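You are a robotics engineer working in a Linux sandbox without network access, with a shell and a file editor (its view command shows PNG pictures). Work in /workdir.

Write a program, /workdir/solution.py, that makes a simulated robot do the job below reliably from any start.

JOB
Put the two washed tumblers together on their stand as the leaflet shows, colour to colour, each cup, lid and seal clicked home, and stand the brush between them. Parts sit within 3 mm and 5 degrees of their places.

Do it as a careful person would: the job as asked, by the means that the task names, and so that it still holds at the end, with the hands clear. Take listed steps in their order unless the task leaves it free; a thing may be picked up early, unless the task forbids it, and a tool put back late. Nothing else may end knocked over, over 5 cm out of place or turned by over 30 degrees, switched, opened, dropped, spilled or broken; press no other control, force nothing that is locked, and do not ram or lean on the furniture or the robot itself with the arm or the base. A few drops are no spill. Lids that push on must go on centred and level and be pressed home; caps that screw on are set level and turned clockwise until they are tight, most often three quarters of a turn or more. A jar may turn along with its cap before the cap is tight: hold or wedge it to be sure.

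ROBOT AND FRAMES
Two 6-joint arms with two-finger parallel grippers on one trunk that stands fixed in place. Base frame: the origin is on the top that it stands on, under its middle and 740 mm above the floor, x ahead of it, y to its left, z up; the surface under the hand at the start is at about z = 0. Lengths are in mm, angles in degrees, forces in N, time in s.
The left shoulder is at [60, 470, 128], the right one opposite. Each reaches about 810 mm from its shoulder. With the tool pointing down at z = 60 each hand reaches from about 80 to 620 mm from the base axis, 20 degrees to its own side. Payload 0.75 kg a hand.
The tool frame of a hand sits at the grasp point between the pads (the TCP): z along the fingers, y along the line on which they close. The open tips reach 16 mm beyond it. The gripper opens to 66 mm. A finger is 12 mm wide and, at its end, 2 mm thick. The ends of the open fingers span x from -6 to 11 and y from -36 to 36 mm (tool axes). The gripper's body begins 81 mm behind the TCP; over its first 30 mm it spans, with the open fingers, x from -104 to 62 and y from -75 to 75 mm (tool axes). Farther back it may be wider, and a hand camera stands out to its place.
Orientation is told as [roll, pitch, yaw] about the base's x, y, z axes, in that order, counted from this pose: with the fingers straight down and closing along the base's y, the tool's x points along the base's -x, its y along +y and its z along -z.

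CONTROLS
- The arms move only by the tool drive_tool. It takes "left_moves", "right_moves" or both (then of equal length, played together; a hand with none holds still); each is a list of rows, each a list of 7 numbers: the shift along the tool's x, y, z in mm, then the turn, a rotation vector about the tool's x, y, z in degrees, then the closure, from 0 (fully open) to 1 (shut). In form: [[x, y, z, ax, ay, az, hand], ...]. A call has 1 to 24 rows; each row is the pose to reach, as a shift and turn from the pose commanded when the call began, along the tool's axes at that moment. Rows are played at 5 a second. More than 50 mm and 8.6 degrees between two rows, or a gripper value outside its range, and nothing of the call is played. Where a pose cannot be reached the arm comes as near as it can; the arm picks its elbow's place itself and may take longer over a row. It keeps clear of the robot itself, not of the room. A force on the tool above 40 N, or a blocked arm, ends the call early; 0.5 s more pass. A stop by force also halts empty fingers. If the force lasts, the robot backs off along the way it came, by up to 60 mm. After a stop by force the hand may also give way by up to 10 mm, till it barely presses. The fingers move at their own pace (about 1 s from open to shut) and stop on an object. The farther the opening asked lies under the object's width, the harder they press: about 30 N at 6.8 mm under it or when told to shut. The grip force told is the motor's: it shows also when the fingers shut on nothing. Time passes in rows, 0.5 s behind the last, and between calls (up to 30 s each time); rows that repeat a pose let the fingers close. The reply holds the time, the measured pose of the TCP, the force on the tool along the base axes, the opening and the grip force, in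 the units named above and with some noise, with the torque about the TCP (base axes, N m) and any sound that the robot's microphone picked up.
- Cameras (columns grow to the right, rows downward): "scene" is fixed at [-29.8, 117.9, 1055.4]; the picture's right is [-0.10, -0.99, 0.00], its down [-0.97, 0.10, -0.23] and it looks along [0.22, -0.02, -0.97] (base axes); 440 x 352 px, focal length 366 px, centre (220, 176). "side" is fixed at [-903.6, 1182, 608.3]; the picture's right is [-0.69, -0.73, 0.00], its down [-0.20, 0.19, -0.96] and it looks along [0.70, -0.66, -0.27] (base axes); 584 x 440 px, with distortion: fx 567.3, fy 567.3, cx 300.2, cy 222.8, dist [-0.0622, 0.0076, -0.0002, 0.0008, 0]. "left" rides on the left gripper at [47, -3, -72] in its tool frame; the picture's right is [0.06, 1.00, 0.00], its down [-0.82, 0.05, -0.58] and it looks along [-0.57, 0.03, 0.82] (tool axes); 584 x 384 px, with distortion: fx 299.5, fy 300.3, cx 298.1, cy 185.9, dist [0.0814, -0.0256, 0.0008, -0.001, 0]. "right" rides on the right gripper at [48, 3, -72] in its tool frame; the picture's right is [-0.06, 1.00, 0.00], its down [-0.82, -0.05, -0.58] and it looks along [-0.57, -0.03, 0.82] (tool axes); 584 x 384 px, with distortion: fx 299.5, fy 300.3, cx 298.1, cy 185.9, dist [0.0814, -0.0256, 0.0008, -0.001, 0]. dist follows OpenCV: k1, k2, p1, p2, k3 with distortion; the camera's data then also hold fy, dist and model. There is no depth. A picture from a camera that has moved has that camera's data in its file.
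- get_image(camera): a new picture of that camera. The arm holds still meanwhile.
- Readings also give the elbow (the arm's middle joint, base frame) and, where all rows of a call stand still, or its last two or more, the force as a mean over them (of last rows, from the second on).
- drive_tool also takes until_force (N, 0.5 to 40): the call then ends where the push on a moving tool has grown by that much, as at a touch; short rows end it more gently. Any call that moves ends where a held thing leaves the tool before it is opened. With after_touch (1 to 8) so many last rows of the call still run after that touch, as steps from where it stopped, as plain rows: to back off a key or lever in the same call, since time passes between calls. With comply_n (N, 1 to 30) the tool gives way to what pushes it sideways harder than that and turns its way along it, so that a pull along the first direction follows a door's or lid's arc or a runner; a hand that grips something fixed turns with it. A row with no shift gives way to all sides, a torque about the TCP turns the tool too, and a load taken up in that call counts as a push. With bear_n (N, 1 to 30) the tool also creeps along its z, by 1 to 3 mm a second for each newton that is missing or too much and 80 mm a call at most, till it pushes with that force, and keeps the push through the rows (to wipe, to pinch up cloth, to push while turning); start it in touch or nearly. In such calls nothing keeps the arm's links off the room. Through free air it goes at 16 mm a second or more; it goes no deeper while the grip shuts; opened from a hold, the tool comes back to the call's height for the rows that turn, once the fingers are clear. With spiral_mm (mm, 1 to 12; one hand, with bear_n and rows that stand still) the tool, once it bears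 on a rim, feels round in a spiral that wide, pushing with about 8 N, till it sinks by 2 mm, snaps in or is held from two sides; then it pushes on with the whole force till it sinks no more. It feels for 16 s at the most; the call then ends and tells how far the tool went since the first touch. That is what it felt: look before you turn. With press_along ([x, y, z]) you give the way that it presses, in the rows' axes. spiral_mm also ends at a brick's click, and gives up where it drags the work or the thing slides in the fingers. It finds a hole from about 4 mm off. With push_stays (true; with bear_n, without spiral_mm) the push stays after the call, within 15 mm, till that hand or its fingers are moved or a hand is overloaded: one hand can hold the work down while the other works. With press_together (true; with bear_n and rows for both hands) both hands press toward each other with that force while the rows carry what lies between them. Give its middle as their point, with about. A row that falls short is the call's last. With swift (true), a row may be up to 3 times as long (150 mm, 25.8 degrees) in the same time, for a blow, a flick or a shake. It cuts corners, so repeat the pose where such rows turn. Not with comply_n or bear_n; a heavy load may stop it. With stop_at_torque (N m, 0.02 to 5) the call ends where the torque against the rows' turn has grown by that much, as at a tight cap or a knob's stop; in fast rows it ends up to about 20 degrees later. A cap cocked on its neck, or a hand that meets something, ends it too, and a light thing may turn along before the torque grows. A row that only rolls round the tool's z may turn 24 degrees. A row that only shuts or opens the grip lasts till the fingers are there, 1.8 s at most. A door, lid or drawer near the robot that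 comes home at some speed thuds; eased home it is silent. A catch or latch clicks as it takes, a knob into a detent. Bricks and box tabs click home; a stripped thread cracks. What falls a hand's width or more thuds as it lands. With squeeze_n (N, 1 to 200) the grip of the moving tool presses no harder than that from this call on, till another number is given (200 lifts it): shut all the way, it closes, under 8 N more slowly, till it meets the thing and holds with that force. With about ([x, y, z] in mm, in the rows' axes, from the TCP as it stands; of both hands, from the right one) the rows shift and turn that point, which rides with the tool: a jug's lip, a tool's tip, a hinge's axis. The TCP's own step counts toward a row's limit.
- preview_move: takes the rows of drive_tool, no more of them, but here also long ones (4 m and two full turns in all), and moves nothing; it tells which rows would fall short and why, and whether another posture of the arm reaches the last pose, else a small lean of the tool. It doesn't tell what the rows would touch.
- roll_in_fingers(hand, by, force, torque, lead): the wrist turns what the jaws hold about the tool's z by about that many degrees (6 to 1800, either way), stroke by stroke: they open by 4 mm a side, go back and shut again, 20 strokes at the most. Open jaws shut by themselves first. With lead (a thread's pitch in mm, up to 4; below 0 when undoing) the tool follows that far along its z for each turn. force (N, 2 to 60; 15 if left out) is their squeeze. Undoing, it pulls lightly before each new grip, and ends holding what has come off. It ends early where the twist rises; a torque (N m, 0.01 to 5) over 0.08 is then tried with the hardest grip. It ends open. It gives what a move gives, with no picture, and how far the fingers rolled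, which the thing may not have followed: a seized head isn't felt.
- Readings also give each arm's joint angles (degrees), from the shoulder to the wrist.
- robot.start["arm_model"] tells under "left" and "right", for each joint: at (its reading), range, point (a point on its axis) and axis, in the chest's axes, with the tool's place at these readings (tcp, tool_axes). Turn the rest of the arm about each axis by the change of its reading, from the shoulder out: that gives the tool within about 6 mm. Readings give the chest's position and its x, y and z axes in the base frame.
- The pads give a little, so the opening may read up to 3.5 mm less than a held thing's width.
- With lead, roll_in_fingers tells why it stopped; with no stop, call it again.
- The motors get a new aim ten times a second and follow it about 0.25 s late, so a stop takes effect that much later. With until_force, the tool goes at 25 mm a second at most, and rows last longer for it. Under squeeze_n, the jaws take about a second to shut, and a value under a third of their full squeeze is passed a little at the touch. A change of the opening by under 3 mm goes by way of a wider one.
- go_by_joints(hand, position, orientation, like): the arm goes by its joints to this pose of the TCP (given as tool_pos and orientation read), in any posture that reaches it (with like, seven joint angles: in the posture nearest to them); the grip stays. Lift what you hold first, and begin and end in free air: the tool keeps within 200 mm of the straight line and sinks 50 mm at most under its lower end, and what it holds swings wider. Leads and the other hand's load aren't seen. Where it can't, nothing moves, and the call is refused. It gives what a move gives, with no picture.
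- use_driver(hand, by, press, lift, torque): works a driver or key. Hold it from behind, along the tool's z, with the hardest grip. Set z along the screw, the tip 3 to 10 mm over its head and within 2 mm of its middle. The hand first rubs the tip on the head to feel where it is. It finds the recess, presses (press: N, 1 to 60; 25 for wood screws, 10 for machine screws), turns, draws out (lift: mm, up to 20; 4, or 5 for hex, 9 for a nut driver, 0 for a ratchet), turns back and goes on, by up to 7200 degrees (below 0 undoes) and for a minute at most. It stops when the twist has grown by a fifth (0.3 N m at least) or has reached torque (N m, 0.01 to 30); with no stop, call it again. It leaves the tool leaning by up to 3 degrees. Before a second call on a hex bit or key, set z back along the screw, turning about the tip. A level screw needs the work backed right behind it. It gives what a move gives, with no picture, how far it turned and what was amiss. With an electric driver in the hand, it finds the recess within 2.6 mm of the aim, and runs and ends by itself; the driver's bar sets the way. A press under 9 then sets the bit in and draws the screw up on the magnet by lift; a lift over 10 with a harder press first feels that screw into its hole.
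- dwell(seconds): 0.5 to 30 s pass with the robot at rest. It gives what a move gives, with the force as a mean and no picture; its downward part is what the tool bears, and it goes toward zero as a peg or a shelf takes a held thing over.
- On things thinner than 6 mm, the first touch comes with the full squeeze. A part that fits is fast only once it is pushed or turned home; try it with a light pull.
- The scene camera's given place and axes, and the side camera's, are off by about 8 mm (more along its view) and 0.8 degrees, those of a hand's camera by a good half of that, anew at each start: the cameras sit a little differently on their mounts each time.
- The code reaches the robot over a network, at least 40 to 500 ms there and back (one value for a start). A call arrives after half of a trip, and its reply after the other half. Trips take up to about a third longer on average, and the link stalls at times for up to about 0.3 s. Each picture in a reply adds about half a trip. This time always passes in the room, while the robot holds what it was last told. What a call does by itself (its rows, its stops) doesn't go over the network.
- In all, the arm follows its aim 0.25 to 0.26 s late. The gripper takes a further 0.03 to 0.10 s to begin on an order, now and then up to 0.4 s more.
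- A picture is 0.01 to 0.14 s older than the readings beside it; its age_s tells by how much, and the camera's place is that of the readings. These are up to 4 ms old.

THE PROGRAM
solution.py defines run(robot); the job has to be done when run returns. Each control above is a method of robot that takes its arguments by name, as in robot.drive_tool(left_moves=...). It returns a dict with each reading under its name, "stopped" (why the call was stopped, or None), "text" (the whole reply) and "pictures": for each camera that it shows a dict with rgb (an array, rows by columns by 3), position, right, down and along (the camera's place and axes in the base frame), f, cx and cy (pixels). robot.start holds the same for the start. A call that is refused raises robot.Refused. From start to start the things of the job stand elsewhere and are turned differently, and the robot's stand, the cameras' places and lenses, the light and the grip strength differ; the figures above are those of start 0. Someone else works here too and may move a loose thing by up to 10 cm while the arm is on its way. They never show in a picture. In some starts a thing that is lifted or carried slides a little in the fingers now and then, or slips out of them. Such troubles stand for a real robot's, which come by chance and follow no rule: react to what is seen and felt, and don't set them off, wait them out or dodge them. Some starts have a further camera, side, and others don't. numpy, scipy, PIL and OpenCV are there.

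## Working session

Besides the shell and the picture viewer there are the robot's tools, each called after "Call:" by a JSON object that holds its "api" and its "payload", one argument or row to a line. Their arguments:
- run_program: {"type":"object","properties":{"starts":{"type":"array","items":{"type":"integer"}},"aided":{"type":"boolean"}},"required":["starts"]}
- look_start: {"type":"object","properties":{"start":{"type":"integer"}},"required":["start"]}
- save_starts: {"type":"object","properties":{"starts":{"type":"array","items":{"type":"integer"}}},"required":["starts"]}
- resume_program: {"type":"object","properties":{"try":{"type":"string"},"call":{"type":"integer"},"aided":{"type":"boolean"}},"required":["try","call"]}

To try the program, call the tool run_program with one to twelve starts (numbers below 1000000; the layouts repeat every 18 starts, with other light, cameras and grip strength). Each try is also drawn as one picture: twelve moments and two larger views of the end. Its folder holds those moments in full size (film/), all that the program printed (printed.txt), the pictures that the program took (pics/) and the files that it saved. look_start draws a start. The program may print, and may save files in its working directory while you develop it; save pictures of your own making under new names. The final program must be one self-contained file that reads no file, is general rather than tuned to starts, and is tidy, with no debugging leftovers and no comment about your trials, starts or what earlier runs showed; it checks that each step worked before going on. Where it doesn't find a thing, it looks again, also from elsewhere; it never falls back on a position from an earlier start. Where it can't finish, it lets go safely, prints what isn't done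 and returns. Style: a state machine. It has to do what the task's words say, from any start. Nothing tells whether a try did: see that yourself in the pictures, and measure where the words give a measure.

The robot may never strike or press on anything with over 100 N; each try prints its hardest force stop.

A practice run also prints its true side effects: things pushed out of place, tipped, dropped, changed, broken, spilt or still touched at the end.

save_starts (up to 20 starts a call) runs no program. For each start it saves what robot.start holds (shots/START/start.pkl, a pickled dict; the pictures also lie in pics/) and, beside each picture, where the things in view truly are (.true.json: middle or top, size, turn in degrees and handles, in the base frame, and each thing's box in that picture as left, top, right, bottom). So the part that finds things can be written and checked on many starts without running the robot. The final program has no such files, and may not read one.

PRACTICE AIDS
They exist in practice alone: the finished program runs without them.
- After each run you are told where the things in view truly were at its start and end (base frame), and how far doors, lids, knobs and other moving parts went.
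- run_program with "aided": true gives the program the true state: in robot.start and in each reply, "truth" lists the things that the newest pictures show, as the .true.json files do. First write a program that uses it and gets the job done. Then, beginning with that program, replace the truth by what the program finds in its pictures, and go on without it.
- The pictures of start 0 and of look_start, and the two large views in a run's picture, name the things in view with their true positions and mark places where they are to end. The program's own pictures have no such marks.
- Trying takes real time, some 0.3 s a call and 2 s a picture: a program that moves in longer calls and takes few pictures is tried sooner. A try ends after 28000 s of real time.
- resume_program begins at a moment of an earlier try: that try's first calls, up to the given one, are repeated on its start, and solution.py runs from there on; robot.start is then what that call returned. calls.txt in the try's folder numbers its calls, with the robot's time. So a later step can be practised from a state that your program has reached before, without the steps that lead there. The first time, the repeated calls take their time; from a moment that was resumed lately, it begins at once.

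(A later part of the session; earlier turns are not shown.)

```bash
cd /workdir; cat src/h_job.py
```

```text
# ----------------------------------------------------------------- the job

# Poses to look at the table from: degrees toward the middle, mm from the shoulder, lean.
SURVEY = ((0, 230, -15), (28, 230, -15), (52, 280, -8), (72, 260, -12))
SWEEP = [(swing, *stance) for swing in (-25, 0, 20, 40, 60, 80, 100) for stance in ((215, -20), (350, -2))]
TRIES, MOST_TROUBLES = 12, 300


def lookout(arm, swing, distance, lean):
    heading = swing * -np.sign(SHOULDER[arm.side][1])
    return pose(SHOULDER[arm.side] * [1, 1, 0] + turn(2, heading) @ [distance, 0, 250], leaning(heading, lean))


class Job:
    """The state machine. Each state does one step and returns the next state; any trouble leads to recover."""

    def __init__(self, robot):
        self.link = Link(robot)
        self.scene = Scene(self.link)
        self.planner = Planner(self.scene)
        self.parts = list(self.scene.parts.values())        # in the leaflet's order
        self.home = set()           # parts that sit in their place, clicked if they click
        self.doubted = set()        # parts that had clicked and may have popped out again
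        self.tries = dict.fromkeys(self.parts, 0)
        self.retouched = dict.fromkeys(self.parts, 0)       # grips in a row on a seated part that did not help
        self.inspections = self.setbacks = 0
        self.part, (self.watcher, self.arm) = self.parts[0], self.scene.arms.values()
        self.plan = self.hover = self.facing = self.origin = None

    def run(self):
        state, troubles = self.survey, 0
        while state and troubles < MOST_TROUBLES:
            try:
                state = state()
            except Exception as trouble:        # whatever it is, the hands are not to stop in the middle of the work
                print(f'{state.__name__} ({self.part.name}): {trouble}')
                state, troubles = self.recover, troubles + 1
        undone = [part.name for part in self.parts if part not in self.home]
        print('Not done: ' + ', '.join(undone) if undone else 'All parts are in their places.')

    # -- getting about

    def travel(self, arm, frame):
        goal, other = arm.solve(frame), self.scene.other(arm)
        if goal is None:
            raise Trouble(f'the {arm.side} hand cannot reach its goal')
        legs = self.planner.route(arm, goal)
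        if legs is None:
            self.park(other)
            legs = self.planner.route(arm, goal, thorough=True)
        if legs is None:
            raise Trouble(f'no clear way for the {arm.side} hand')
        arm.move(*legs)

    def park(self, arm):
        goal = arm.solve(lookout(arm, *SURVEY[0]))
        legs = np.abs(goal - arm.q).max() > 3 and self.planner.route(arm, goal, thorough=True)
        if legs:
            arm.move(*legs)

    def make_room(self, *frames):
        """Parks the watching hand if it is near where the working hand is going."""
        room = Room(self.scene, self.scene.things, (self.watcher, self.watcher.q))
        bodies = [self.arm.body(q) for q in map(self.arm.solve, frames) if q is not None]
        if any((room.from_arm(points) - berth).min() < 28 for points, berth in bodies):
            self.park(self.watcher)

    def post(self, arm, target, watched, busy=(), across=UP, close=False):
        """Brings the arm's camera to where it sees the watched things."""
        legs = self.planner.watch_post(arm, target, watched, busy, across, close)
        if legs:
            arm.move(*legs)
        if arm.closure:
            arm.set_fingers(Arm.OPEN)

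    def look_both(self):
        return {**self.scene.look(self.watcher), **self.scene.look(self.arm)}

    def shows(self, part):
        """Whether the part is where it is taken to be; each hand in turn goes to look."""
        for arm in sorted(self.scene.arms.values(), key=lambda arm: arm is self.arm):
            self.post(arm, part.middle(), [(part, part.frame())])
            if part in self.scene.look(arm):
                return True
        return False

    # -- the part in hand

    @property
    def handling(self):
        return HANDLING[self.part.kind]

    def pick_pose(self):
        frame = self.planner.pick_pose(self.part)
        return end_over(self.part, frame) if self.plan.reversed else frame

    def pick_frames(self):
        """The fingers' frames on the part and over it."""
        hand = self.plan.hand_on(self.pick_pose(), self.plan.heading)
        return hand, raised(hand, self.planner.rise(self.part, self.pick_pose(), self.plan.tips))

    def take(self):
        """Books the part as held. The fingers have centred it between them."""
        arm, frame = self.arm, self.pick_pose()
        self.origin = frame, arm.frame()[:3, :3]
        off_centre = apply(inverse(arm.frame()) @ frame, UP * self.plan.tips)[1]
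        arm.flange.moved_to(arm.q)
        self.part.put(arm.fingers, pose(-off_centre * arm.frame()[:3, 1]) @ frame, (1.5, .5, 1.5, 1, 1.5, 1),
                      arm.frame() @ pose(PAD))
        arm.held = self.part

    def destination(self):
        """Where the part is to go, and how deep it enters there."""
        if self.plan.spot is not None:
            return self.plan.spot, 0.
        return self.planner.seat(self.part), self.handling.entry

    def place_frame(self, height):
        """The fingers' frame that holds the part at a height over its destination."""
        seat, axis = self.destination()[0], self.facing @ self.part.local[:3, 2]
        righting = unit(np.cross(axis, seat[:3, 2])) * angle_between(axis, seat[:3, 2])
        rotation = step_pose(np.r_[0, 0, 0, righting])[:3, :3] @ self.facing
        return pose(seat[:3, 3] + UP * height, rotation) @ pose(-self.part.local[:3, 3])

    def way_down(self):
        """The fingers' frames over the destination, in it and at its mouth."""
        entry = self.destination()[1]
        return [self.place_frame(height) for height in (entry + HOVER - 4, 0, entry + 5)]

    def watch(self, across):
        """Posts the other hand's camera where it sees the part go in."""
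        seat, entry = self.destination()
        watched = [(self.part, raised(seat, entry + 5))]
        if self.plan.spot is None:
            watched.append((self.planner.support(self.part), self.planner.support(self.part).frame()))
        busy = [q for q in map(self.arm.solve, self.way_down()) if q is not None]
        self.post(self.watcher, seat[:3, 3] + UP * entry, watched, busy, across)

    def sight(self):
        return self.destination()[0][:3, 3] - self.watcher.camera.frame()[:3, 3]

    def lean(self):
        """The lean at which the fingers now hold the part upright."""
        return np.degrees(np.arctan2(-self.part.local[0, 2], -self.part.local[2, 2]))

    def measure(self):
        """Measures the part in the fingers and its destination with both cameras."""
        expected = self.destination()[0]
        if self.part not in self.look_both() or not self.holding():
            raise Trouble('it does not show in the fingers')
        if self.scene.stand.lost() or np.linalg.norm((self.destination()[0] - expected)[:3, 3]) > 12:
            raise Trouble('the stand is not where it was')
        if abs(self.lean() - self.plan.lean) > 8:
            raise Trouble('it has swung in the fingers')

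    def height(self):
        return self.arm.frame()[2] @ self.part.local[:, 3] - self.destination()[0][2, 3]

    def holding(self):
        return -5 < self.arm.width - self.handling.widths[self.plan.tips] < 2.5

    def off_seat(self, part):
        """How far the part's foot, or its middle, is beside its place."""
        point = part.shape.middle * (part.parent is None)
        return np.hypot(*(apply(part.frame(), point) - self.planner.seat(part)[:3, 3])[:2])

    def askew(self, part):
        """Whether a rod leans in its hole and is worth another grip."""
        return part.kind in RODS and angle_between(part.frame()[:3, 2], UP) > 1.8 and self.retouched[part] < 2

    def has_entered(self):
        """Whether a rod's foot is in its hole: one that meets the rim swings aside with hardly any force."""
        self.part.loosen(self.part.spread((.3, .1, .3, .3, 1.5, .3)))
        seen = self.part in self.scene.look(self.watcher)
        if not seen:
            self.watch(self.sight())
            seen = self.part in self.scene.look(self.watcher)
        return seen and self.off_seat(self.part) < 5

    def lodge(self, part):
        """Takes the part to sit in its seat, within the play that it has there."""
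        play = .1 if part in self.home and HANDLING[part.kind].press else HANDLING[part.kind].play
        tilt = 1 if part.kind in RODS else .1
        part.put(self.planner.support(part), self.planner.seat(part), (play, play, play / 2, tilt, tilt, 0))
        part.fast = part.kind not in RODS

    def jostle(self):
        """A hand has been at work on the stand, which may have shifted, as may the parts in their seats."""
        self.scene.stand.loosen(self.scene.stand.spread((.7, .7, 0, 0, 0, .4)))
        for part in self.parts:
            if self.planner.seated(part) and part.colour == self.part.colour:
                self.lodge(part)

    def listen(self):
        """Books what was heard. A pop does not tell which joint came apart; the lowest is the weakest."""
        while self.link.sounds:
            joints = [part for part in self.parts if HANDLING[part.kind].press and self.part.colour in (part.colour, '')]
            if self.link.sounds.pop(0) == 'pop':
                self.doubt(joints)
                continue
            for part in sorted(joints, key=lambda part: part is not self.part):
                if part not in self.home and self.off_seat(part) < 8:
                    self.home.add(part)
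                    self.doubted.discard(part)
                    self.retouched[part] = 0
                    break

    def doubt(self, parts):
        """Marks the first of these parts that is home to be pressed once more."""
        for part in parts:
            if part in self.home and HANDLING[part.kind].press and self.retouched[part] < 2:
                self.home.remove(part)
                self.doubted.add(part)
                return

    def bear(self, limit):
        """Bears down harder step by step, till a click, till the part gives way or up to the limit."""
        arm = self.arm
        rest, top = arm.aim, arm.frame()[2, 3]
        for force in np.arange(3, limit + 1, 3):
            self.listen()
            if self.part in self.home or arm.frame()[2, 3] < top - 2.5:
                break
            arm.push(rest, force)
        self.listen()

    # -- states

    def survey(self):
        scene = self.scene
        shots = [scene.shoot(arm, self.link.robot.start['pictures'][side]) for side, arm in scene.arms.items()]
        scene.find_leaflet(shots)
        for arm in scene.arms.values():
            for stance in SURVEY[::-1]:
                with contextlib.suppress(Trouble):
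                    self.travel(arm, lookout(arm, *stance))
                    shots.append(scene.shoot(arm))
        scene.survey(shots)
        return self.choose

    def choose(self):
        """Takes up the first part that is not home and has something to go into."""
        self.listen()
        for part in self.parts:
            support = self.planner.support(part)
            ready = support is self.scene.stand or self.planner.seated(support)
            if part not in self.home and self.tries[part] < TRIES and ready:
                self.part, self.setbacks = part, 0
                self.tries[part] += 1
                if part.lost() or self.scene.stand.lost():
                    return self.search
                if part.stray:
                    return self.examine
                return self.check if self.planner.seated(part) and not self.handling.press else self.prepare
        return self.inspect

    def search(self):
        """Looks for the stand or the part: in its seat, round the place where it was last, and all over the table."""
        wanted = self.scene.stand if self.scene.stand.lost() else self.part
        views = [(arm, lookout(arm, *stance)) for arm in self.scene.arms.values() for stance in SWEEP]
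        if wanted.known:
            last = wanted.frame()
            wanted.stray |= wanted is self.part and self.tries[wanted] > 2
            views.sort(key=lambda view: np.linalg.norm(apply(view[1], (-100, 0, 240)) - wanted.middle()))
            if wanted is self.part and self.off_seat(wanted) < 40:
                self.lodge(wanted)
                if self.shows(wanted):
                    return self.check
                self.scene.lose(wanted, last)
                if self.shows(wanted):
                    return self.examine
        for arm, frame in views:
            with contextlib.suppress(Trouble):
                self.travel(arm, frame)
                if arm.closure:
                    arm.set_fingers(Arm.OPEN)
                self.scene.look(arm)
            if not wanted.lost():
                return self.examine if wanted.stray else self.choose
        self.tries[self.part] += 3
        wanted.mirages = []
        raise Trouble(f'the {wanted.name} is nowhere to be seen')

    def examine(self):
        """Looks at a fallen part from several sides, to learn how it lies."""
        part, arms = self.part, self.scene.arms.values()
        shots = [self.scene.shoot(arm) for arm in arms]
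        arm = min(arms, key=lambda arm: np.linalg.norm(part.middle() - SHOULDER[arm.side]))
        for _ in range(2):
            sight = part.middle() - arm.camera_at(arm.frame())[:3, 3]
            self.post(arm, part.middle(), [(part, part.frame())], across=sight, close=True)
            shots.append(self.scene.shoot(arm))
        if not self.scene.examine(part, shots):
            raise Trouble('what looked like it is something else')
        return self.prepare

    def prepare(self):
        part = self.part
        self.plan = self.planner.regrip(part, self.arm) if self.planner.seated(part) else self.planner.plan(part)
        if self.plan is None:
            part.missed = True
            raise Trouble('no hand can take it to its place')
        self.arm, self.watcher = self.plan.arm, self.scene.other(self.plan.arm)
        self.hover = self.pick_frames()[1]
        self.make_room(*self.pick_frames())
        return self.approach

    def approach(self):
        """Hovers over the part and makes sure that it is still there."""
        arm, part, expected = self.arm, self.part, self.part.middle()
        if abs(arm.width - self.handling.opening) > 2:
            arm.set_fingers(self.handling.opening)
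        self.travel(arm, self.hover)
        if part not in self.scene.look(arm) and not self.planner.seated(part):
            part.missed = not part.stray
            raise Trouble('it is not where it was')
        return self.grasp if np.linalg.norm(part.middle() - expected) < 12 else self.choose

    def grasp(self):
        arm, part, (goal, over) = self.arm, self.part, self.pick_frames()
        arm.settle(raised(over, 6 - HOVER), PAD, 1.)
        arm.settle(goal, PAD, 1.5)
        arm.set_fingers(0)
        if not self.holding():
            arm.set_fingers(self.handling.opening)
            part.missed = True
            raise Trouble('the fingers did not close on it')
        if not self.planner.seated(part):
            return self.lift
        return self.straighten if part.kind in RODS else self.tighten

    def tighten(self):
        """Presses a part home that sits in its seat but has not clicked, or may have popped out."""
        arm, part = self.arm, self.part
        self.bear(self.handling.press)
        arm.relax()
        arm.set_fingers(self.handling.opening)
        arm.glide(self.pick_frames()[1], ease=6)
        self.listen()
        if part in self.doubted:
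            self.retouched[part] += 1
            self.doubted.remove(part)
            self.home.add(part)
            self.doubt(sorted((p for p in self.parts if p.colour == part.colour or p.kind == 'cup'),
                              key=lambda p: (self.retouched[p], p.colour != part.colour)))
        self.jostle()
        return self.choose

    def straighten(self):
        """Stands a rod upright that leans in its hole."""
        self.take()
        self.facing = self.origin[1]
        self.hover = self.way_down()[0]
        self.arm.settle(self.place_frame(6), self.part.local[:3, 3], .7)
        return self.insert

    def lift(self):
        self.take()
        self.hover = raised(self.arm.frame(), HOVER + 12)
        self.arm.glide(self.hover, ease=6)
        return self.carry

    def carry(self):
        """Brings the part over its destination. A rod may swing between the pads, so it is watched along their line."""
        arm, part, (seat, entry) = self.arm, self.part, self.destination()
        self.plan.lean = self.lean()
        if seat is self.origin[0]:
            self.facing = self.origin[1]
        else:
            heading = self.planner.best_heading(Room(self.scene), part, self.plan, seat, entry + HOVER)[1]
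            if heading is None:
                raise Trouble('the hand has no room at its place')
            self.facing = self.plan.hand_on(seat, heading)[:3, :3]
        frames = self.way_down()
        self.make_room(*frames)
        self.travel(arm, frames[0])
        self.hover = frames[0]
        if self.setbacks % 3 == 2:
            self.watch(self.sight())
        else:
            self.watch(np.cross(self.facing[:, 1], UP) if part.kind in RODS else UP)
        return self.aim

    def aim(self):
        """Brings the part just over its destination, measuring both on the way."""
        part, entry = self.part, self.destination()[1]
        part.loosen(part.spread((1.5, .3, 1.5, .5, 2.5, .5)))
        self.measure()
        self.arm.glide(self.place_frame(entry + 10))
        if part.kind in RODS:
            self.watch(self.sight())
        self.measure()
        self.arm.settle(self.place_frame(entry + 4), part.local[:3, 3], .7)
        return self.insert

    def insert(self):
        """Lowers the part until it clicks or rests on something."""
        arm, part, (seat, entry) = self.arm, self.part, self.destination()
        press = self.handling.press * (self.plan.spot is None)
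        deep_enough, too_deep = (min(entry - 3, 6), -5) if entry else (np.inf, -ROD_HEIGHT)
        moving, entered = True, False
        while moving and part not in self.home and self.height() > too_deep:
            before = self.height()
            if not 12 < before < entry - 7:
                arm.creep(part.local[:3, 3], seat[:3, 3] + UP * (before - 4.5))
            elif entered or part.kind not in RODS or (entered := self.has_entered()):
                arm.glide(self.place_frame(max(before - 40, 7)), pace=12, learn=False)
            else:
                raise Trouble('it has slid past its hole')
            self.listen()
            if before - self.height() < 1.5:
                self.bear(press if press and self.height() < deep_enough else 6 * (self.height() > 2))
                moving = before - self.height() > 2.5
        if part not in self.home and self.height() > deep_enough:
            raise Trouble('it does not go in')
        return self.release

    def release(self):
        arm, part, seat = self.arm, self.part, self.destination()[0]
        self.hover = raised(arm.frame(), self.planner.rise(part, seat, self.plan.tips))
        arm.held = None
        if self.plan.spot is None:
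            self.lodge(part)
            self.jostle()
        else:
            part.put(None, seat, self.scene.room_to_be(part, 3, 2))
        arm.relax()
        arm.set_fingers(self.handling.opening)
        arm.glide(self.hover, ease=6)
        return self.check

    def check(self):
        """Sees that the part is where it was let go. One that does not click is home once it is seen in its seat."""
        part = self.part
        self.listen()
        seen = part in self.look_both() or part in self.home or self.shows(part)
        if not seen:
            self.scene.lose(part, part.frame())
            raise Trouble('it does not show where it was let go')
        if self.planner.seated(part) and part.kind == 'brush' and self.off_seat(part) > 8:
            part.put(None, part.frame(), self.scene.room_to_be(part, 3, 2))
            raise Trouble('it stands beside its tube')
        if self.planner.seated(part) and self.askew(part):
            self.retouched[part] += 1
            return self.prepare
        if self.planner.seated(part) and not self.handling.press:
            self.home.add(part)
        return self.choose

    def recover(self):
        """After a trouble: tries again with the part in hand, puts it back, or starts anew."""
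        arm, part = self.arm, self.part
        if arm.held and not self.holding():
            self.scene.lose(part, part.frame())
            self.home.discard(part)
            arm.held, self.setbacks = None, 0
        self.setbacks += 1
        if not arm.held:
            return self.withdraw if self.setbacks < 3 else self.choose
        if self.setbacks > 7:
            return self.let_go
        if self.setbacks > 4:
            self.plan.spot = self.origin[0]
        return self.withdraw

    def withdraw(self):
        """Goes straight up from where the hand was at work."""
        arm = self.arm
        if arm.closure == 1 and not arm.held:
            arm.set_fingers(self.handling.opening)
        if self.hover is not None:
            off = (self.hover - arm.frame())[:3, 3]
            if off[2] > 3 and np.hypot(*off[:2]) < 30:
                arm.glide(raised(arm.frame(), off[2]), ease=6)
        return self.carry if arm.held else self.choose

    def let_go(self):
        """The last resort: lowers the part onto what is below it, and opens the fingers there."""
        arm, part = self.arm, self.part
        arm.held, self.hover, self.setbacks = None, arm.frame(), 0
        top = np.inf
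        while arm.frame()[2, 3] < top - 4 and arm.straight(raised(arm.frame(), -12)):
            top = arm.frame()[2, 3]
            arm.glide(raised(arm.frame(), -12), learn=False)
        arm.relax()
        self.scene.lose(part, part.frame())
        arm.set_fingers(Arm.OPEN)
        return self.withdraw

    def inspect(self):
        """Looks at the finished work from both sides, and goes back to what is amiss."""
        self.inspections += 1
        if self.inspections > 3 or not self.home:
            return self.finish
        seen = set()
        for arm in self.scene.arms.values():
            self.post(arm, self.scene.stand.middle() + UP * 70, [(part, part.frame()) for part in self.home])
            seen |= set(self.scene.look(arm))
        amiss = {part for part in self.home - seen if part.missed and not self.shows(part)}
        for part in amiss:
            if not any(other.rests_on(part) for other in self.home - amiss):
                self.home.remove(part)
                self.scene.lose(part, part.frame())
        askew = set(filter(self.askew, self.home))
        self.home -= askew
        return self.choose if amiss or askew or self.link.sounds else self.finish

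    def finish(self):
        for arm in self.scene.arms.values():
            with contextlib.suppress(Trouble):
                self.park(arm)


def run(robot):
    Job(robot).run()
```

```bash
cd /workdir; cat src/f_scene.py
```

```text
# ------------------------------------------------------------------- scene

RODS = ('straw', 'brush')
ROD_HEIGHT = 15.                    # about how high a rod lies, on its rest or beside it
SURE, FOUND, KEPT = .78, .66, .5    # scores that leave no doubt, and that a new and a tracked thing must reach


def clusters(points, radius, most):
    """Middles of the densest groups of table points."""
    middles = []
    while len(points) > 5 and len(middles) < most:
        near = np.linalg.norm(points[:, None] - points, axis=2) < radius
        group = near[near.sum(1).argmax()]
        middles.append(points[group].mean(0))
        points = points[np.linalg.norm(points - middles[-1], axis=1) > radius]
    return middles


def streaks(points, most):
    """Both ends of the longest thin streaks among table points."""
    found = []
    while len(points) > 15 and len(found) < most:
        angles = np.radians(np.arange(0, 180, 2))
        across = points[:, :2] @ [-np.sin(angles), np.cos(angles)]
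        gap = np.abs(across[::len(points) // 40 + 1, None] - across)
        near = (gap < 5) & (np.linalg.norm(points[::len(points) // 40 + 1, None] - points, axis=2) < 180)[..., None]
        merit = near.sum(1) - ((gap > 8) & (gap < 16)).sum(1)
        seed, angle = np.unravel_index(merit.argmax(), merit.shape)
        line = np.flatnonzero(near[seed, :, angle])
        along = points[line, :2] @ [np.cos(angles[angle]), np.sin(angles[angle])]
        run = max(np.split(line[np.argsort(along)], np.flatnonzero(np.diff(np.sort(along)) > 25) + 1), key=len)
        streak, points = points[run], np.delete(points, run, 0)
        direction = np.linalg.svd(streak - streak.mean(0), full_matrices=False)[2][0]
        ends = np.percentile((streak - streak.mean(0)) @ direction, [1, 99])
        if np.ptp(ends) > 45:
            found.append(streak.mean(0) + ends[:, None] * direction)
    return found


class Leaflet:
    """The leaflet stands facing the robot like a tent; it is lighter than what lies before and beside it."""
    BACK, HALF, HEIGHT = 96., 210., 265.
    PLACES = np.mgrid[280:680:6, -280:281:12, :1].reshape(3, -1).T
    YAWS = range(-12, 13, 3)

    def __init__(self):
        self.merit, self.frame = np.zeros((len(self.YAWS), len(self.PLACES))), None

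    def weigh(self, picture, view):
        foot = [[(4, y, 12), (-12, y, 0)] for y in range(-195, 196, 30)]
        sides = [[(z * self.BACK / self.HEIGHT, side * (self.HALF - inset), z) for inset in (10, -14)]
                 for side in (1, -1) for z in (25, 60, 95)]
        maps = np.array([np.log(cv2.GaussianBlur(picture.light, (0, 0), 1)), view.mask == 0])
        for merit, yaw in zip(self.merit, self.YAWS):
            pairs = np.array(foot + sides) @ turn(2, yaw).T + self.PLACES[:, None, None]
            pixels = picture.lens.project(apply(inverse(view.camera), pairs))
            light, shown = (picture.lens.lookup(maps, layer, pixels) for layer in (0, 1))
            merit += (np.clip(light[..., 0] - light[..., 1] - .1, -.3, .3) * shown.min(2)).sum(1)
        if self.merit.max() > 1.5:
            yaw, place = np.nonzero(self.merit > .95 * self.merit.max())
            self.frame = pose(self.PLACES[place].mean(0), turn(2, np.array(self.YAWS)[yaw].mean()))

    def face(self, foot=(-12, 0)):
        corners = np.array([(foot[0], self.HALF + 12, foot[1]), (self.BACK, self.HALF + 12, self.HEIGHT)])
        return apply(self.frame, np.vstack([corners, corners * [1, -1, 1]]))

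    def distance(self, points):
        x, y, z = apply(inverse(self.frame), points).T
        before = (z * self.BACK - x * self.HEIGHT) / np.hypot(self.BACK, self.HEIGHT)
        return np.max([before - 5, np.abs(y) - self.HALF - 12, z - self.HEIGHT], 0)


@dataclass
class Shot:
    """A hand's picture, both arms' readings at that moment, and the things confirmed in it so far."""
    arm: Arm
    data: dict
    readings: dict
    seen: set


class Scene:
    """Finds the things in the hands' pictures and keeps track of them."""

    def __init__(self, link):
        self.link, self.belief = link, Belief()
        self.arms = link.arms = {side: Arm(link, side, self.belief) for side in SHOULDER}
        self.stand = Thing(self.belief, 'stand', '', stand_shape())
        self.leaflet, self.rest = Leaflet(), []
        self.parts = {(kind, colour): Thing(self.belief, kind, colour, part_shape(kind, colour))
                      for kind in ('boot', 'cup', 'lid', 'seal', 'straw', 'brush')
                      for colour in (('',) if kind == 'brush' else COLOURS)}
        self.things = [self.stand, *self.parts.values()]

    def present(self):
        return [thing for thing in self.things if not thing.lost()]

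    def other(self, arm):
        return self.arms['left' if arm.side == 'right' else 'right']

    def view(self, arm, frame=None, other_frame=None, without=None):
        """The view of the arm's camera as of the last shot studied, or with the hands at the given frames."""
        other = self.other(arm)
        if frame is None:
            frame, other_frame = arm.frame(arm.flange.q), other.frame(other.flange.q)
        return View(arm.lens, arm.camera_at(frame), arm.blocks(frame)[:4] + other.blocks(other_frame),
                    [thing for thing in self.present() if thing is not without])

    def shoot(self, arm, data=None):
        data = data or self.link.call('get_image', camera=arm.side)['pictures'][arm.side]
        other = self.other(arm)
        return Shot(arm, data, {arm: arm.sharpened(camera_pose(data) @ inverse(arm.mount)), other: other.q}, set())

    def recall(self, shot):
        for arm, q in shot.readings.items():
            arm.flange.moved_to(q)
        return Picture(shot.data)

    def look(self, arm):
        """Takes a picture and updates all from it. Returns the fits of the things that it confirms."""
        return self.study(self.shoot(arm), self.things)

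    def study(self, shot, wanted, least=KEPT):
        """Tracks the known things that the shot has not yet confirmed, and searches it for the wanted ones."""
        arm, picture = shot.arm, self.recall(shot)
        if arm.width > arm.OPEN - .3 and arm.fingers not in shot.seen:
            self.calibrate(arm, picture)
        eye, fits = arm.camera.frame()[:3, 3], {}
        for thing in sorted((t for t in self.things if t.known and not (t.stray and t.missed) and t not in shot.seen),
                            key=lambda t: (t is not self.stand, np.linalg.norm(t.middle() - eye))):
            fits[thing] = self.track(arm, picture, thing, least)
        for group in ([self.stand], self.parts.values()):
            fits.update(self.discover(arm, picture, [t for t in group if t in wanted and t.lost()], least))
        fits = {thing: fit for thing, fit in fits.items() if fit}
        shot.seen.update([arm.fingers], fits)
        return fits

    def find_leaflet(self, shots):
        self.leaflet = Leaflet()
        for shot in shots:
            self.leaflet.weigh(self.recall(shot), self.view(shot.arm))

    def survey(self, shots):
        """Studies shots of a scene at rest, the surest things first, since these settle the arms' errors."""
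        for wanted, least in (([self.stand], SURE), (self.things, SURE), (self.things, KEPT)):
            self.find_leaflet(shots)
            for shot in shots:
                self.study(shot, wanted, least)
        for thing in self.things:
            thing.missed &= sum(thing in shot.seen for shot in shots) < 2
        self.rest = self.rest_bars(*(self.parts['straw', colour] for colour in COLOURS))

    @staticmethod
    def rest_bars(one, other):
        """Points along the two bars of the rest, across which the straws lie side by side."""
        apart = other.middle() - one.middle()
        if one.lost() or other.lost() or np.linalg.norm(apart) > 110:
            return []
        return [one.middle() + apart * share + one.frame()[:3, 2] * end
                for share in np.linspace(-.2, 1.2, 12) for end in (-40, 40)]

    def fit(self, arm, picture, view, thing, frame, extra=0.):
        jacobian = self.jacobian(arm, thing, frame)
        return Fit(picture, view, thing, frame, jacobian @ self.belief.cov @ jacobian.T + extra)

    @staticmethod
    def jacobian(arm, thing, frame):
        """How the thing steps before the camera with each of the estimated errors."""
        return adjoint(inverse(frame)) @ (thing.jacobian() - arm.camera.jacobian())

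    def accept(self, arm, fit):
        self.belief.update(self.jacobian(arm, fit.thing, fit.frame), fit)

    def calibrate(self, arm, picture):
        """The open fingers tell where the camera sits on the hand."""
        view = View(arm.lens, arm.camera.frame(), [], [])
        fit = self.fit(arm, picture, view, arm.fingers, arm.fingers.frame()).solve()
        if fit.score > KEPT:
            self.accept(arm, fit)

    def track(self, arm, picture, thing, least):
        view = self.view(arm)
        fit = self.fit(arm, picture, view, thing, thing.frame())
        size = fit.scale * min(thing.shape.radius, 30)
        if not fit.usable or fit.shown < .2 or size < 2.2:
            return None
        fit = fit.solve()
        if fit.score < .7 and not thing.fast:
            shaken = thing.spread(self.freedom(thing))
            second = max((self.fit(arm, picture, view, thing, frame, shaken).solve() for frame in self.swings(thing)),
                         key=lambda fit: fit.score * (fit.shown > .35))
            if second.score > max(fit.score + .15, FOUND) and second.shown > .35:
                if np.linalg.norm(second.pixels(second.points) - fit.pixels(second.points), axis=1).mean() > 1.8:
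                    thing.loosen(shaken)
                    thing.local = thing.local @ inverse(thing.frame()) @ second.frame
                    fit = second
                else:
                    fit.score = second.score
        if KEPT < fit.score < SURE and self.mistaken(arm, picture, fit):
            thing.known = False
        elif fit.score > least:
            self.accept(arm, fit)
            thing.missed = False
            return fit
        elif fit.shown > .5 and fit.scale > .75 and (fit.score < .3 or fit.paint < .4):
            thing.missed = True
        return None

    def mistaken(self, arm, picture, fit):
        """Whether what was taken for a part on the table looks more like another part of its colour."""
        thing = fit.thing
        if not thing.loose() or thing.stray or thing.kind in RODS or fit.shown < .5:
            return False
        view, at = self.view(arm, without=thing), apply(fit.result(), thing.shape.middle)
        rivals = [part for part in self.parts.values() if part.colour == thing.colour and part.kind not in (thing.kind, *RODS)]
        fits = (self.guess(arm, picture, view, rival, self.resting(rival, at, 0, 0), .6).solve() for rival in rivals)
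        return any(other.score > fit.score + .12 and other.shown > .5 for other in fits)

    @staticmethod
    def room_to_be(thing, shift, twist, propped=False):
        """Deviations of a thing on the table, or propped on something. A rod may lie on its rest, beside it or half on it."""
        lift, tilt = (10, 9) if propped else (6, 2) if thing.kind in RODS else (.3, .1)
        return np.array([shift, shift, lift, tilt, tilt, max(twist, tilt)])

    def lose(self, thing, frame):
        """The thing is gone from where it was last; it is first to be sought on what is below."""
        at = apply(frame, thing.shape.middle)
        tops = [other.frame()[2, 3] + other.shape.height for other in self.present()
                if other is not thing and other.kind not in RODS and np.linalg.norm((other.middle() - at)[:2]) < 30]
        thing.put(None, raised(self.resting(thing, at, 0, RESTS[thing.kind][0]), max(tops, default=0)),
                  self.room_to_be(thing, 10, 5))
        thing.missed, thing.stray, thing.mirages = True, True, []

    def freedom(self, thing):
        """How far a thing may have shifted unnoticed."""
        if thing.parent is None:
            return self.room_to_be(thing, 8, 5)
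        return (4, 1, 4, 3, 8, 3) if thing.held() else (4, 4, 1.5, 2, 2, 0)

    @staticmethod
    def swings(thing):
        """Poses to seek a thing from: one in the fingers may have swung between the pads."""
        return [thing.frame() @ thing.pivot @ pose(rotation=turn(1, angle)) @ inverse(thing.pivot)
                for angle in ((0, -14, 14, -28, 28) if thing.held() else (0,))]

    def discover(self, arm, picture, wanted, least):
        """Searches the picture for things whose place is not known."""
        found = {}
        candidates = [fit for thing in wanted for fit in self.candidates(arm, picture, thing)]
        for fit in sorted(candidates, key=lambda fit: -fit.score):
            thing = fit.thing
            if thing not in found and fit.score > max(least, FOUND) and self.complete(fit) and self.room_for(thing, fit.result()):
                self.adopt(fit)
                found[thing] = self.track(arm, picture, thing, KEPT)
                thing.missed = not found[thing]
        return found

    def explained(self, arm, wanted):
        """The pixels in which a thing is not to be sought. A stray may lie on things of another colour."""
        view = self.view(arm, without=wanted)
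        for thing, frame in view.placed:
            for piece in thing.shape.pieces:
                if not wanted.stray or isinstance(piece, Turned) and wanted.colour[:1] in piece.paints:
                    arm.lens.cover(view.mask, apply(inverse(view.camera) @ frame, piece.hull), 3)
        if self.leaflet.frame is not None:
            face = self.leaflet.face((9, 25)) if wanted.stray else self.leaflet.face()
            arm.lens.cover(view.mask, apply(inverse(view.camera), face), 3)
        return view.mask

    def candidates(self, arm, picture, thing):
        """The best fits of a thing where its paint is unexplained; of a stray also where it was last."""
        view, explained, found = self.view(arm, without=thing), self.explained(arm, thing), []
        for propped in (False, True)[:1 + thing.stray]:
            fits = [self.guess(arm, picture, view, thing, frame, 1., propped)
                    for frame in self.guesses(picture, view, thing, explained, propped)]
            fits = sorted((fit for fit in fits if fit.usable and fit.shown > .3), key=lambda fit: -fit.search(.3))
            for fit in fits[:3 + 3 * thing.stray + 4 * propped]:
                again = self.guess(arm, picture, view, thing, fit.refine().result(), .3 + .2 * propped, propped).solve()
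                found.append(max(fit, again, key=lambda fit: fit.score))
        return found

    def examine(self, thing, shots):
        """Settles how a stray lies: of the poses that any shot suggests, it has the one that they all bear out best.

        Each edge found speaks for a pose and each one missing against it. A free pose always fits a little better.
        """
        poses = [fit for shot in shots for fit in self.candidates(shot.arm, self.recall(shot), thing)
                 if fit.score > KEPT and self.room_for(thing, fit.result())]
        support, clear = np.zeros((2, len(poses)))
        for shot in shots:
            picture, view = self.recall(shot), self.view(shot.arm, without=thing)
            fits = [self.guess(shot.arm, picture, view, thing, fit.result(), .3, fit.propped).solve() for fit in poses]
            support += [len(fit.points) * (max(fit.score, .3) - .6 - .05 * fit.propped) for fit in fits]
            clear += [fit.score > FOUND and fit.shown > .4 for fit in fits]
        thing.missed = not (clear > 1).any()
        if thing.missed:
            thing.mirages.append(thing.middle())
            return False
        self.adopt(poses[np.argmax(np.where(clear > 1, support, -np.inf))])
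        for shot in shots:
            self.track(shot.arm, self.recall(shot), thing, KEPT)
        thing.missed = False
        return True

    def adopt(self, fit):
        thing, frame = fit.thing, fit.result()
        thing.put(None, frame if fit.propped else self.levelled(thing, frame, fit.view.camera[:3, 3]),
                  self.room_to_be(thing, 25, 8, fit.propped))

    def guess(self, arm, picture, view, thing, frame, freedom, propped=False):
        """A fit that starts from a rough place."""
        carry = adjoint(inverse(frame))
        camera = carry @ arm.camera.jacobian()
        free = carry @ adjoint(pose(apply(frame, thing.shape.middle))) * self.room_to_be(thing, 12, 6, propped) * freedom
        fit = Fit(picture, view, thing, frame, camera @ self.belief.cov @ camera.T + free @ free.T)
        fit.propped = propped
        return fit

    def complete(self, fit):
        """Whether enough of a new thing shows to tell what and where it is: its paints, and of a rod an end."""
        if fit.thing is self.stand:
            return fit.shown > .5 and fit.paints_seen == 3
        if fit.thing.kind in RODS:
            return fit.shown > .4 and max(fit.ends(), default=0) > .5
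        return fit.shown > .6 and fit.paints_seen == 1

    def room_for(self, thing, frame):
        middle = apply(frame, thing.shape.middle)
        if thing is self.stand:
            return True
        if thing.stray:
            behind = self.leaflet.frame is not None and self.leaflet.distance(middle[None])[0] < -3
            alike = [other.middle() for other in self.present() if other is not thing and other.colour == thing.colour]
            return not behind and all(np.linalg.norm(taken - middle) > 15 for taken in alike + thing.mirages)
        if not self.stand.lost() and (np.abs(apply(inverse(self.stand.frame()), middle)[:2]) < BOARD).all():
            return False
        return all(np.linalg.norm((other.middle() - middle)[:2]) > 20 for other in self.present() if other is not thing)

    @staticmethod
    def resting(thing, at, yaw, tilt):
        """The pose of a thing that rests on the table with its middle over a point."""
        rotation = turn(2, yaw) @ turn(1, tilt)
        height = ROD_HEIGHT if thing.kind in RODS else -((thing.shape.hull - thing.shape.middle) @ rotation[2]).min()
        return pose(np.r_[at[:2], thing.shape.middle[2] if tilt == 0 else height] - rotation @ thing.shape.middle, rotation)

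    def levelled(self, thing, frame, eye):
        """The resting pose that looks most like this one from the eye."""
        tilt = min(RESTS[thing.kind], key=lambda tilt: abs(tilt - angle_between(frame[:3, 2], UP)))
        yaw = bearing(frame[:3, 2 if tilt % 180 else 0])
        sight = apply(frame, thing.shape.middle) - eye
        height = apply(self.resting(thing, eye, yaw, tilt), thing.shape.middle)[2]
        return self.resting(thing, eye + sight * (height - eye[2]) / sight[2], yaw, tilt)

    def guesses(self, picture, view, thing, explained, propped):
        def painted(paint, height):
            rows, columns = np.nonzero((picture.paints[PAINTS.index(paint)] > .6) & (explained == 0))
            if len(rows) < 20:
                return np.zeros((0, 3))
            rays = picture.lens.rays(np.c_[columns, rows][::len(rows) // 3000 + 1]) @ view.camera[:3, :3].T
            rays = rays[unit(rays)[:, 2] < -.3]
            points = view.camera[:3, 3] + rays * (height - view.camera[2, 3]) / rays[:, 2:]
            points = points[(np.abs(points[:, :2] - [330, 0]) < [400, 720]).all(1)]
            return points[::len(points) // 600 + 1]

        if thing.kind == 'stand':
            return [pose(at - turn(2, yaw) @ RING_AT[colour] - 8 * UP, turn(2, yaw)) for colour in COLOURS
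                    for at in clusters(painted(colour[0], BOARD_TOP + 8), 55, 4) for yaw in range(0, 360, 15)
                    if self.wood_beside(picture, view, at, turn(2, yaw) @ RING_AT[colour])]
        if thing.kind in RODS:
            paint, beyond = thing.colour[:1] or 'l', thing.shape.pieces[0].height - thing.shape.middle[2]
            return [self.resting(thing, b - unit(b - a) * beyond, bearing(b - a), 90)
                    for ends in streaks(painted(paint, ROD_HEIGHT), 4) for a, b in (ends, ends[::-1])] + [thing.frame()] * propped

        def sites(height):
            return clusters(painted(thing.colour[0], height), 1.3 * thing.shape.reach, 5) + [thing.middle()] * thing.stray

        if propped:
            return [pose(at, turn(2, yaw) @ turn(1, tilt)) @ pose(-thing.shape.middle) for at in sites(thing.shape.radius + 4)
                    for tilt, step in ((0, 360), (25, 60), (50, 36), (75, 30), (105, 30), (130, 36), (155, 60), (180, 360))
                    for yaw in range(0, 360, step)]
        return [self.resting(thing, at, yaw, tilt) for tilt in (RESTS[thing.kind] if thing.stray else (0,))
                for at in sites(thing.shape.radius if tilt % 180 else thing.shape.middle[2])
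                for yaw in range(0, 360, 24 if tilt % 180 else 360)]

    @staticmethod
    def wood_beside(picture, view, ring, offset):
        points = ring - (offset * np.array([[0], [.8], [1], [1.2], [2]]) * [1, 1, 0])
        pixels = picture.lens.project(apply(inverse(view.camera), points))
        return picture.lens.lookup(picture.paints, PAINTS.index('w'), pixels).mean() > .5
```

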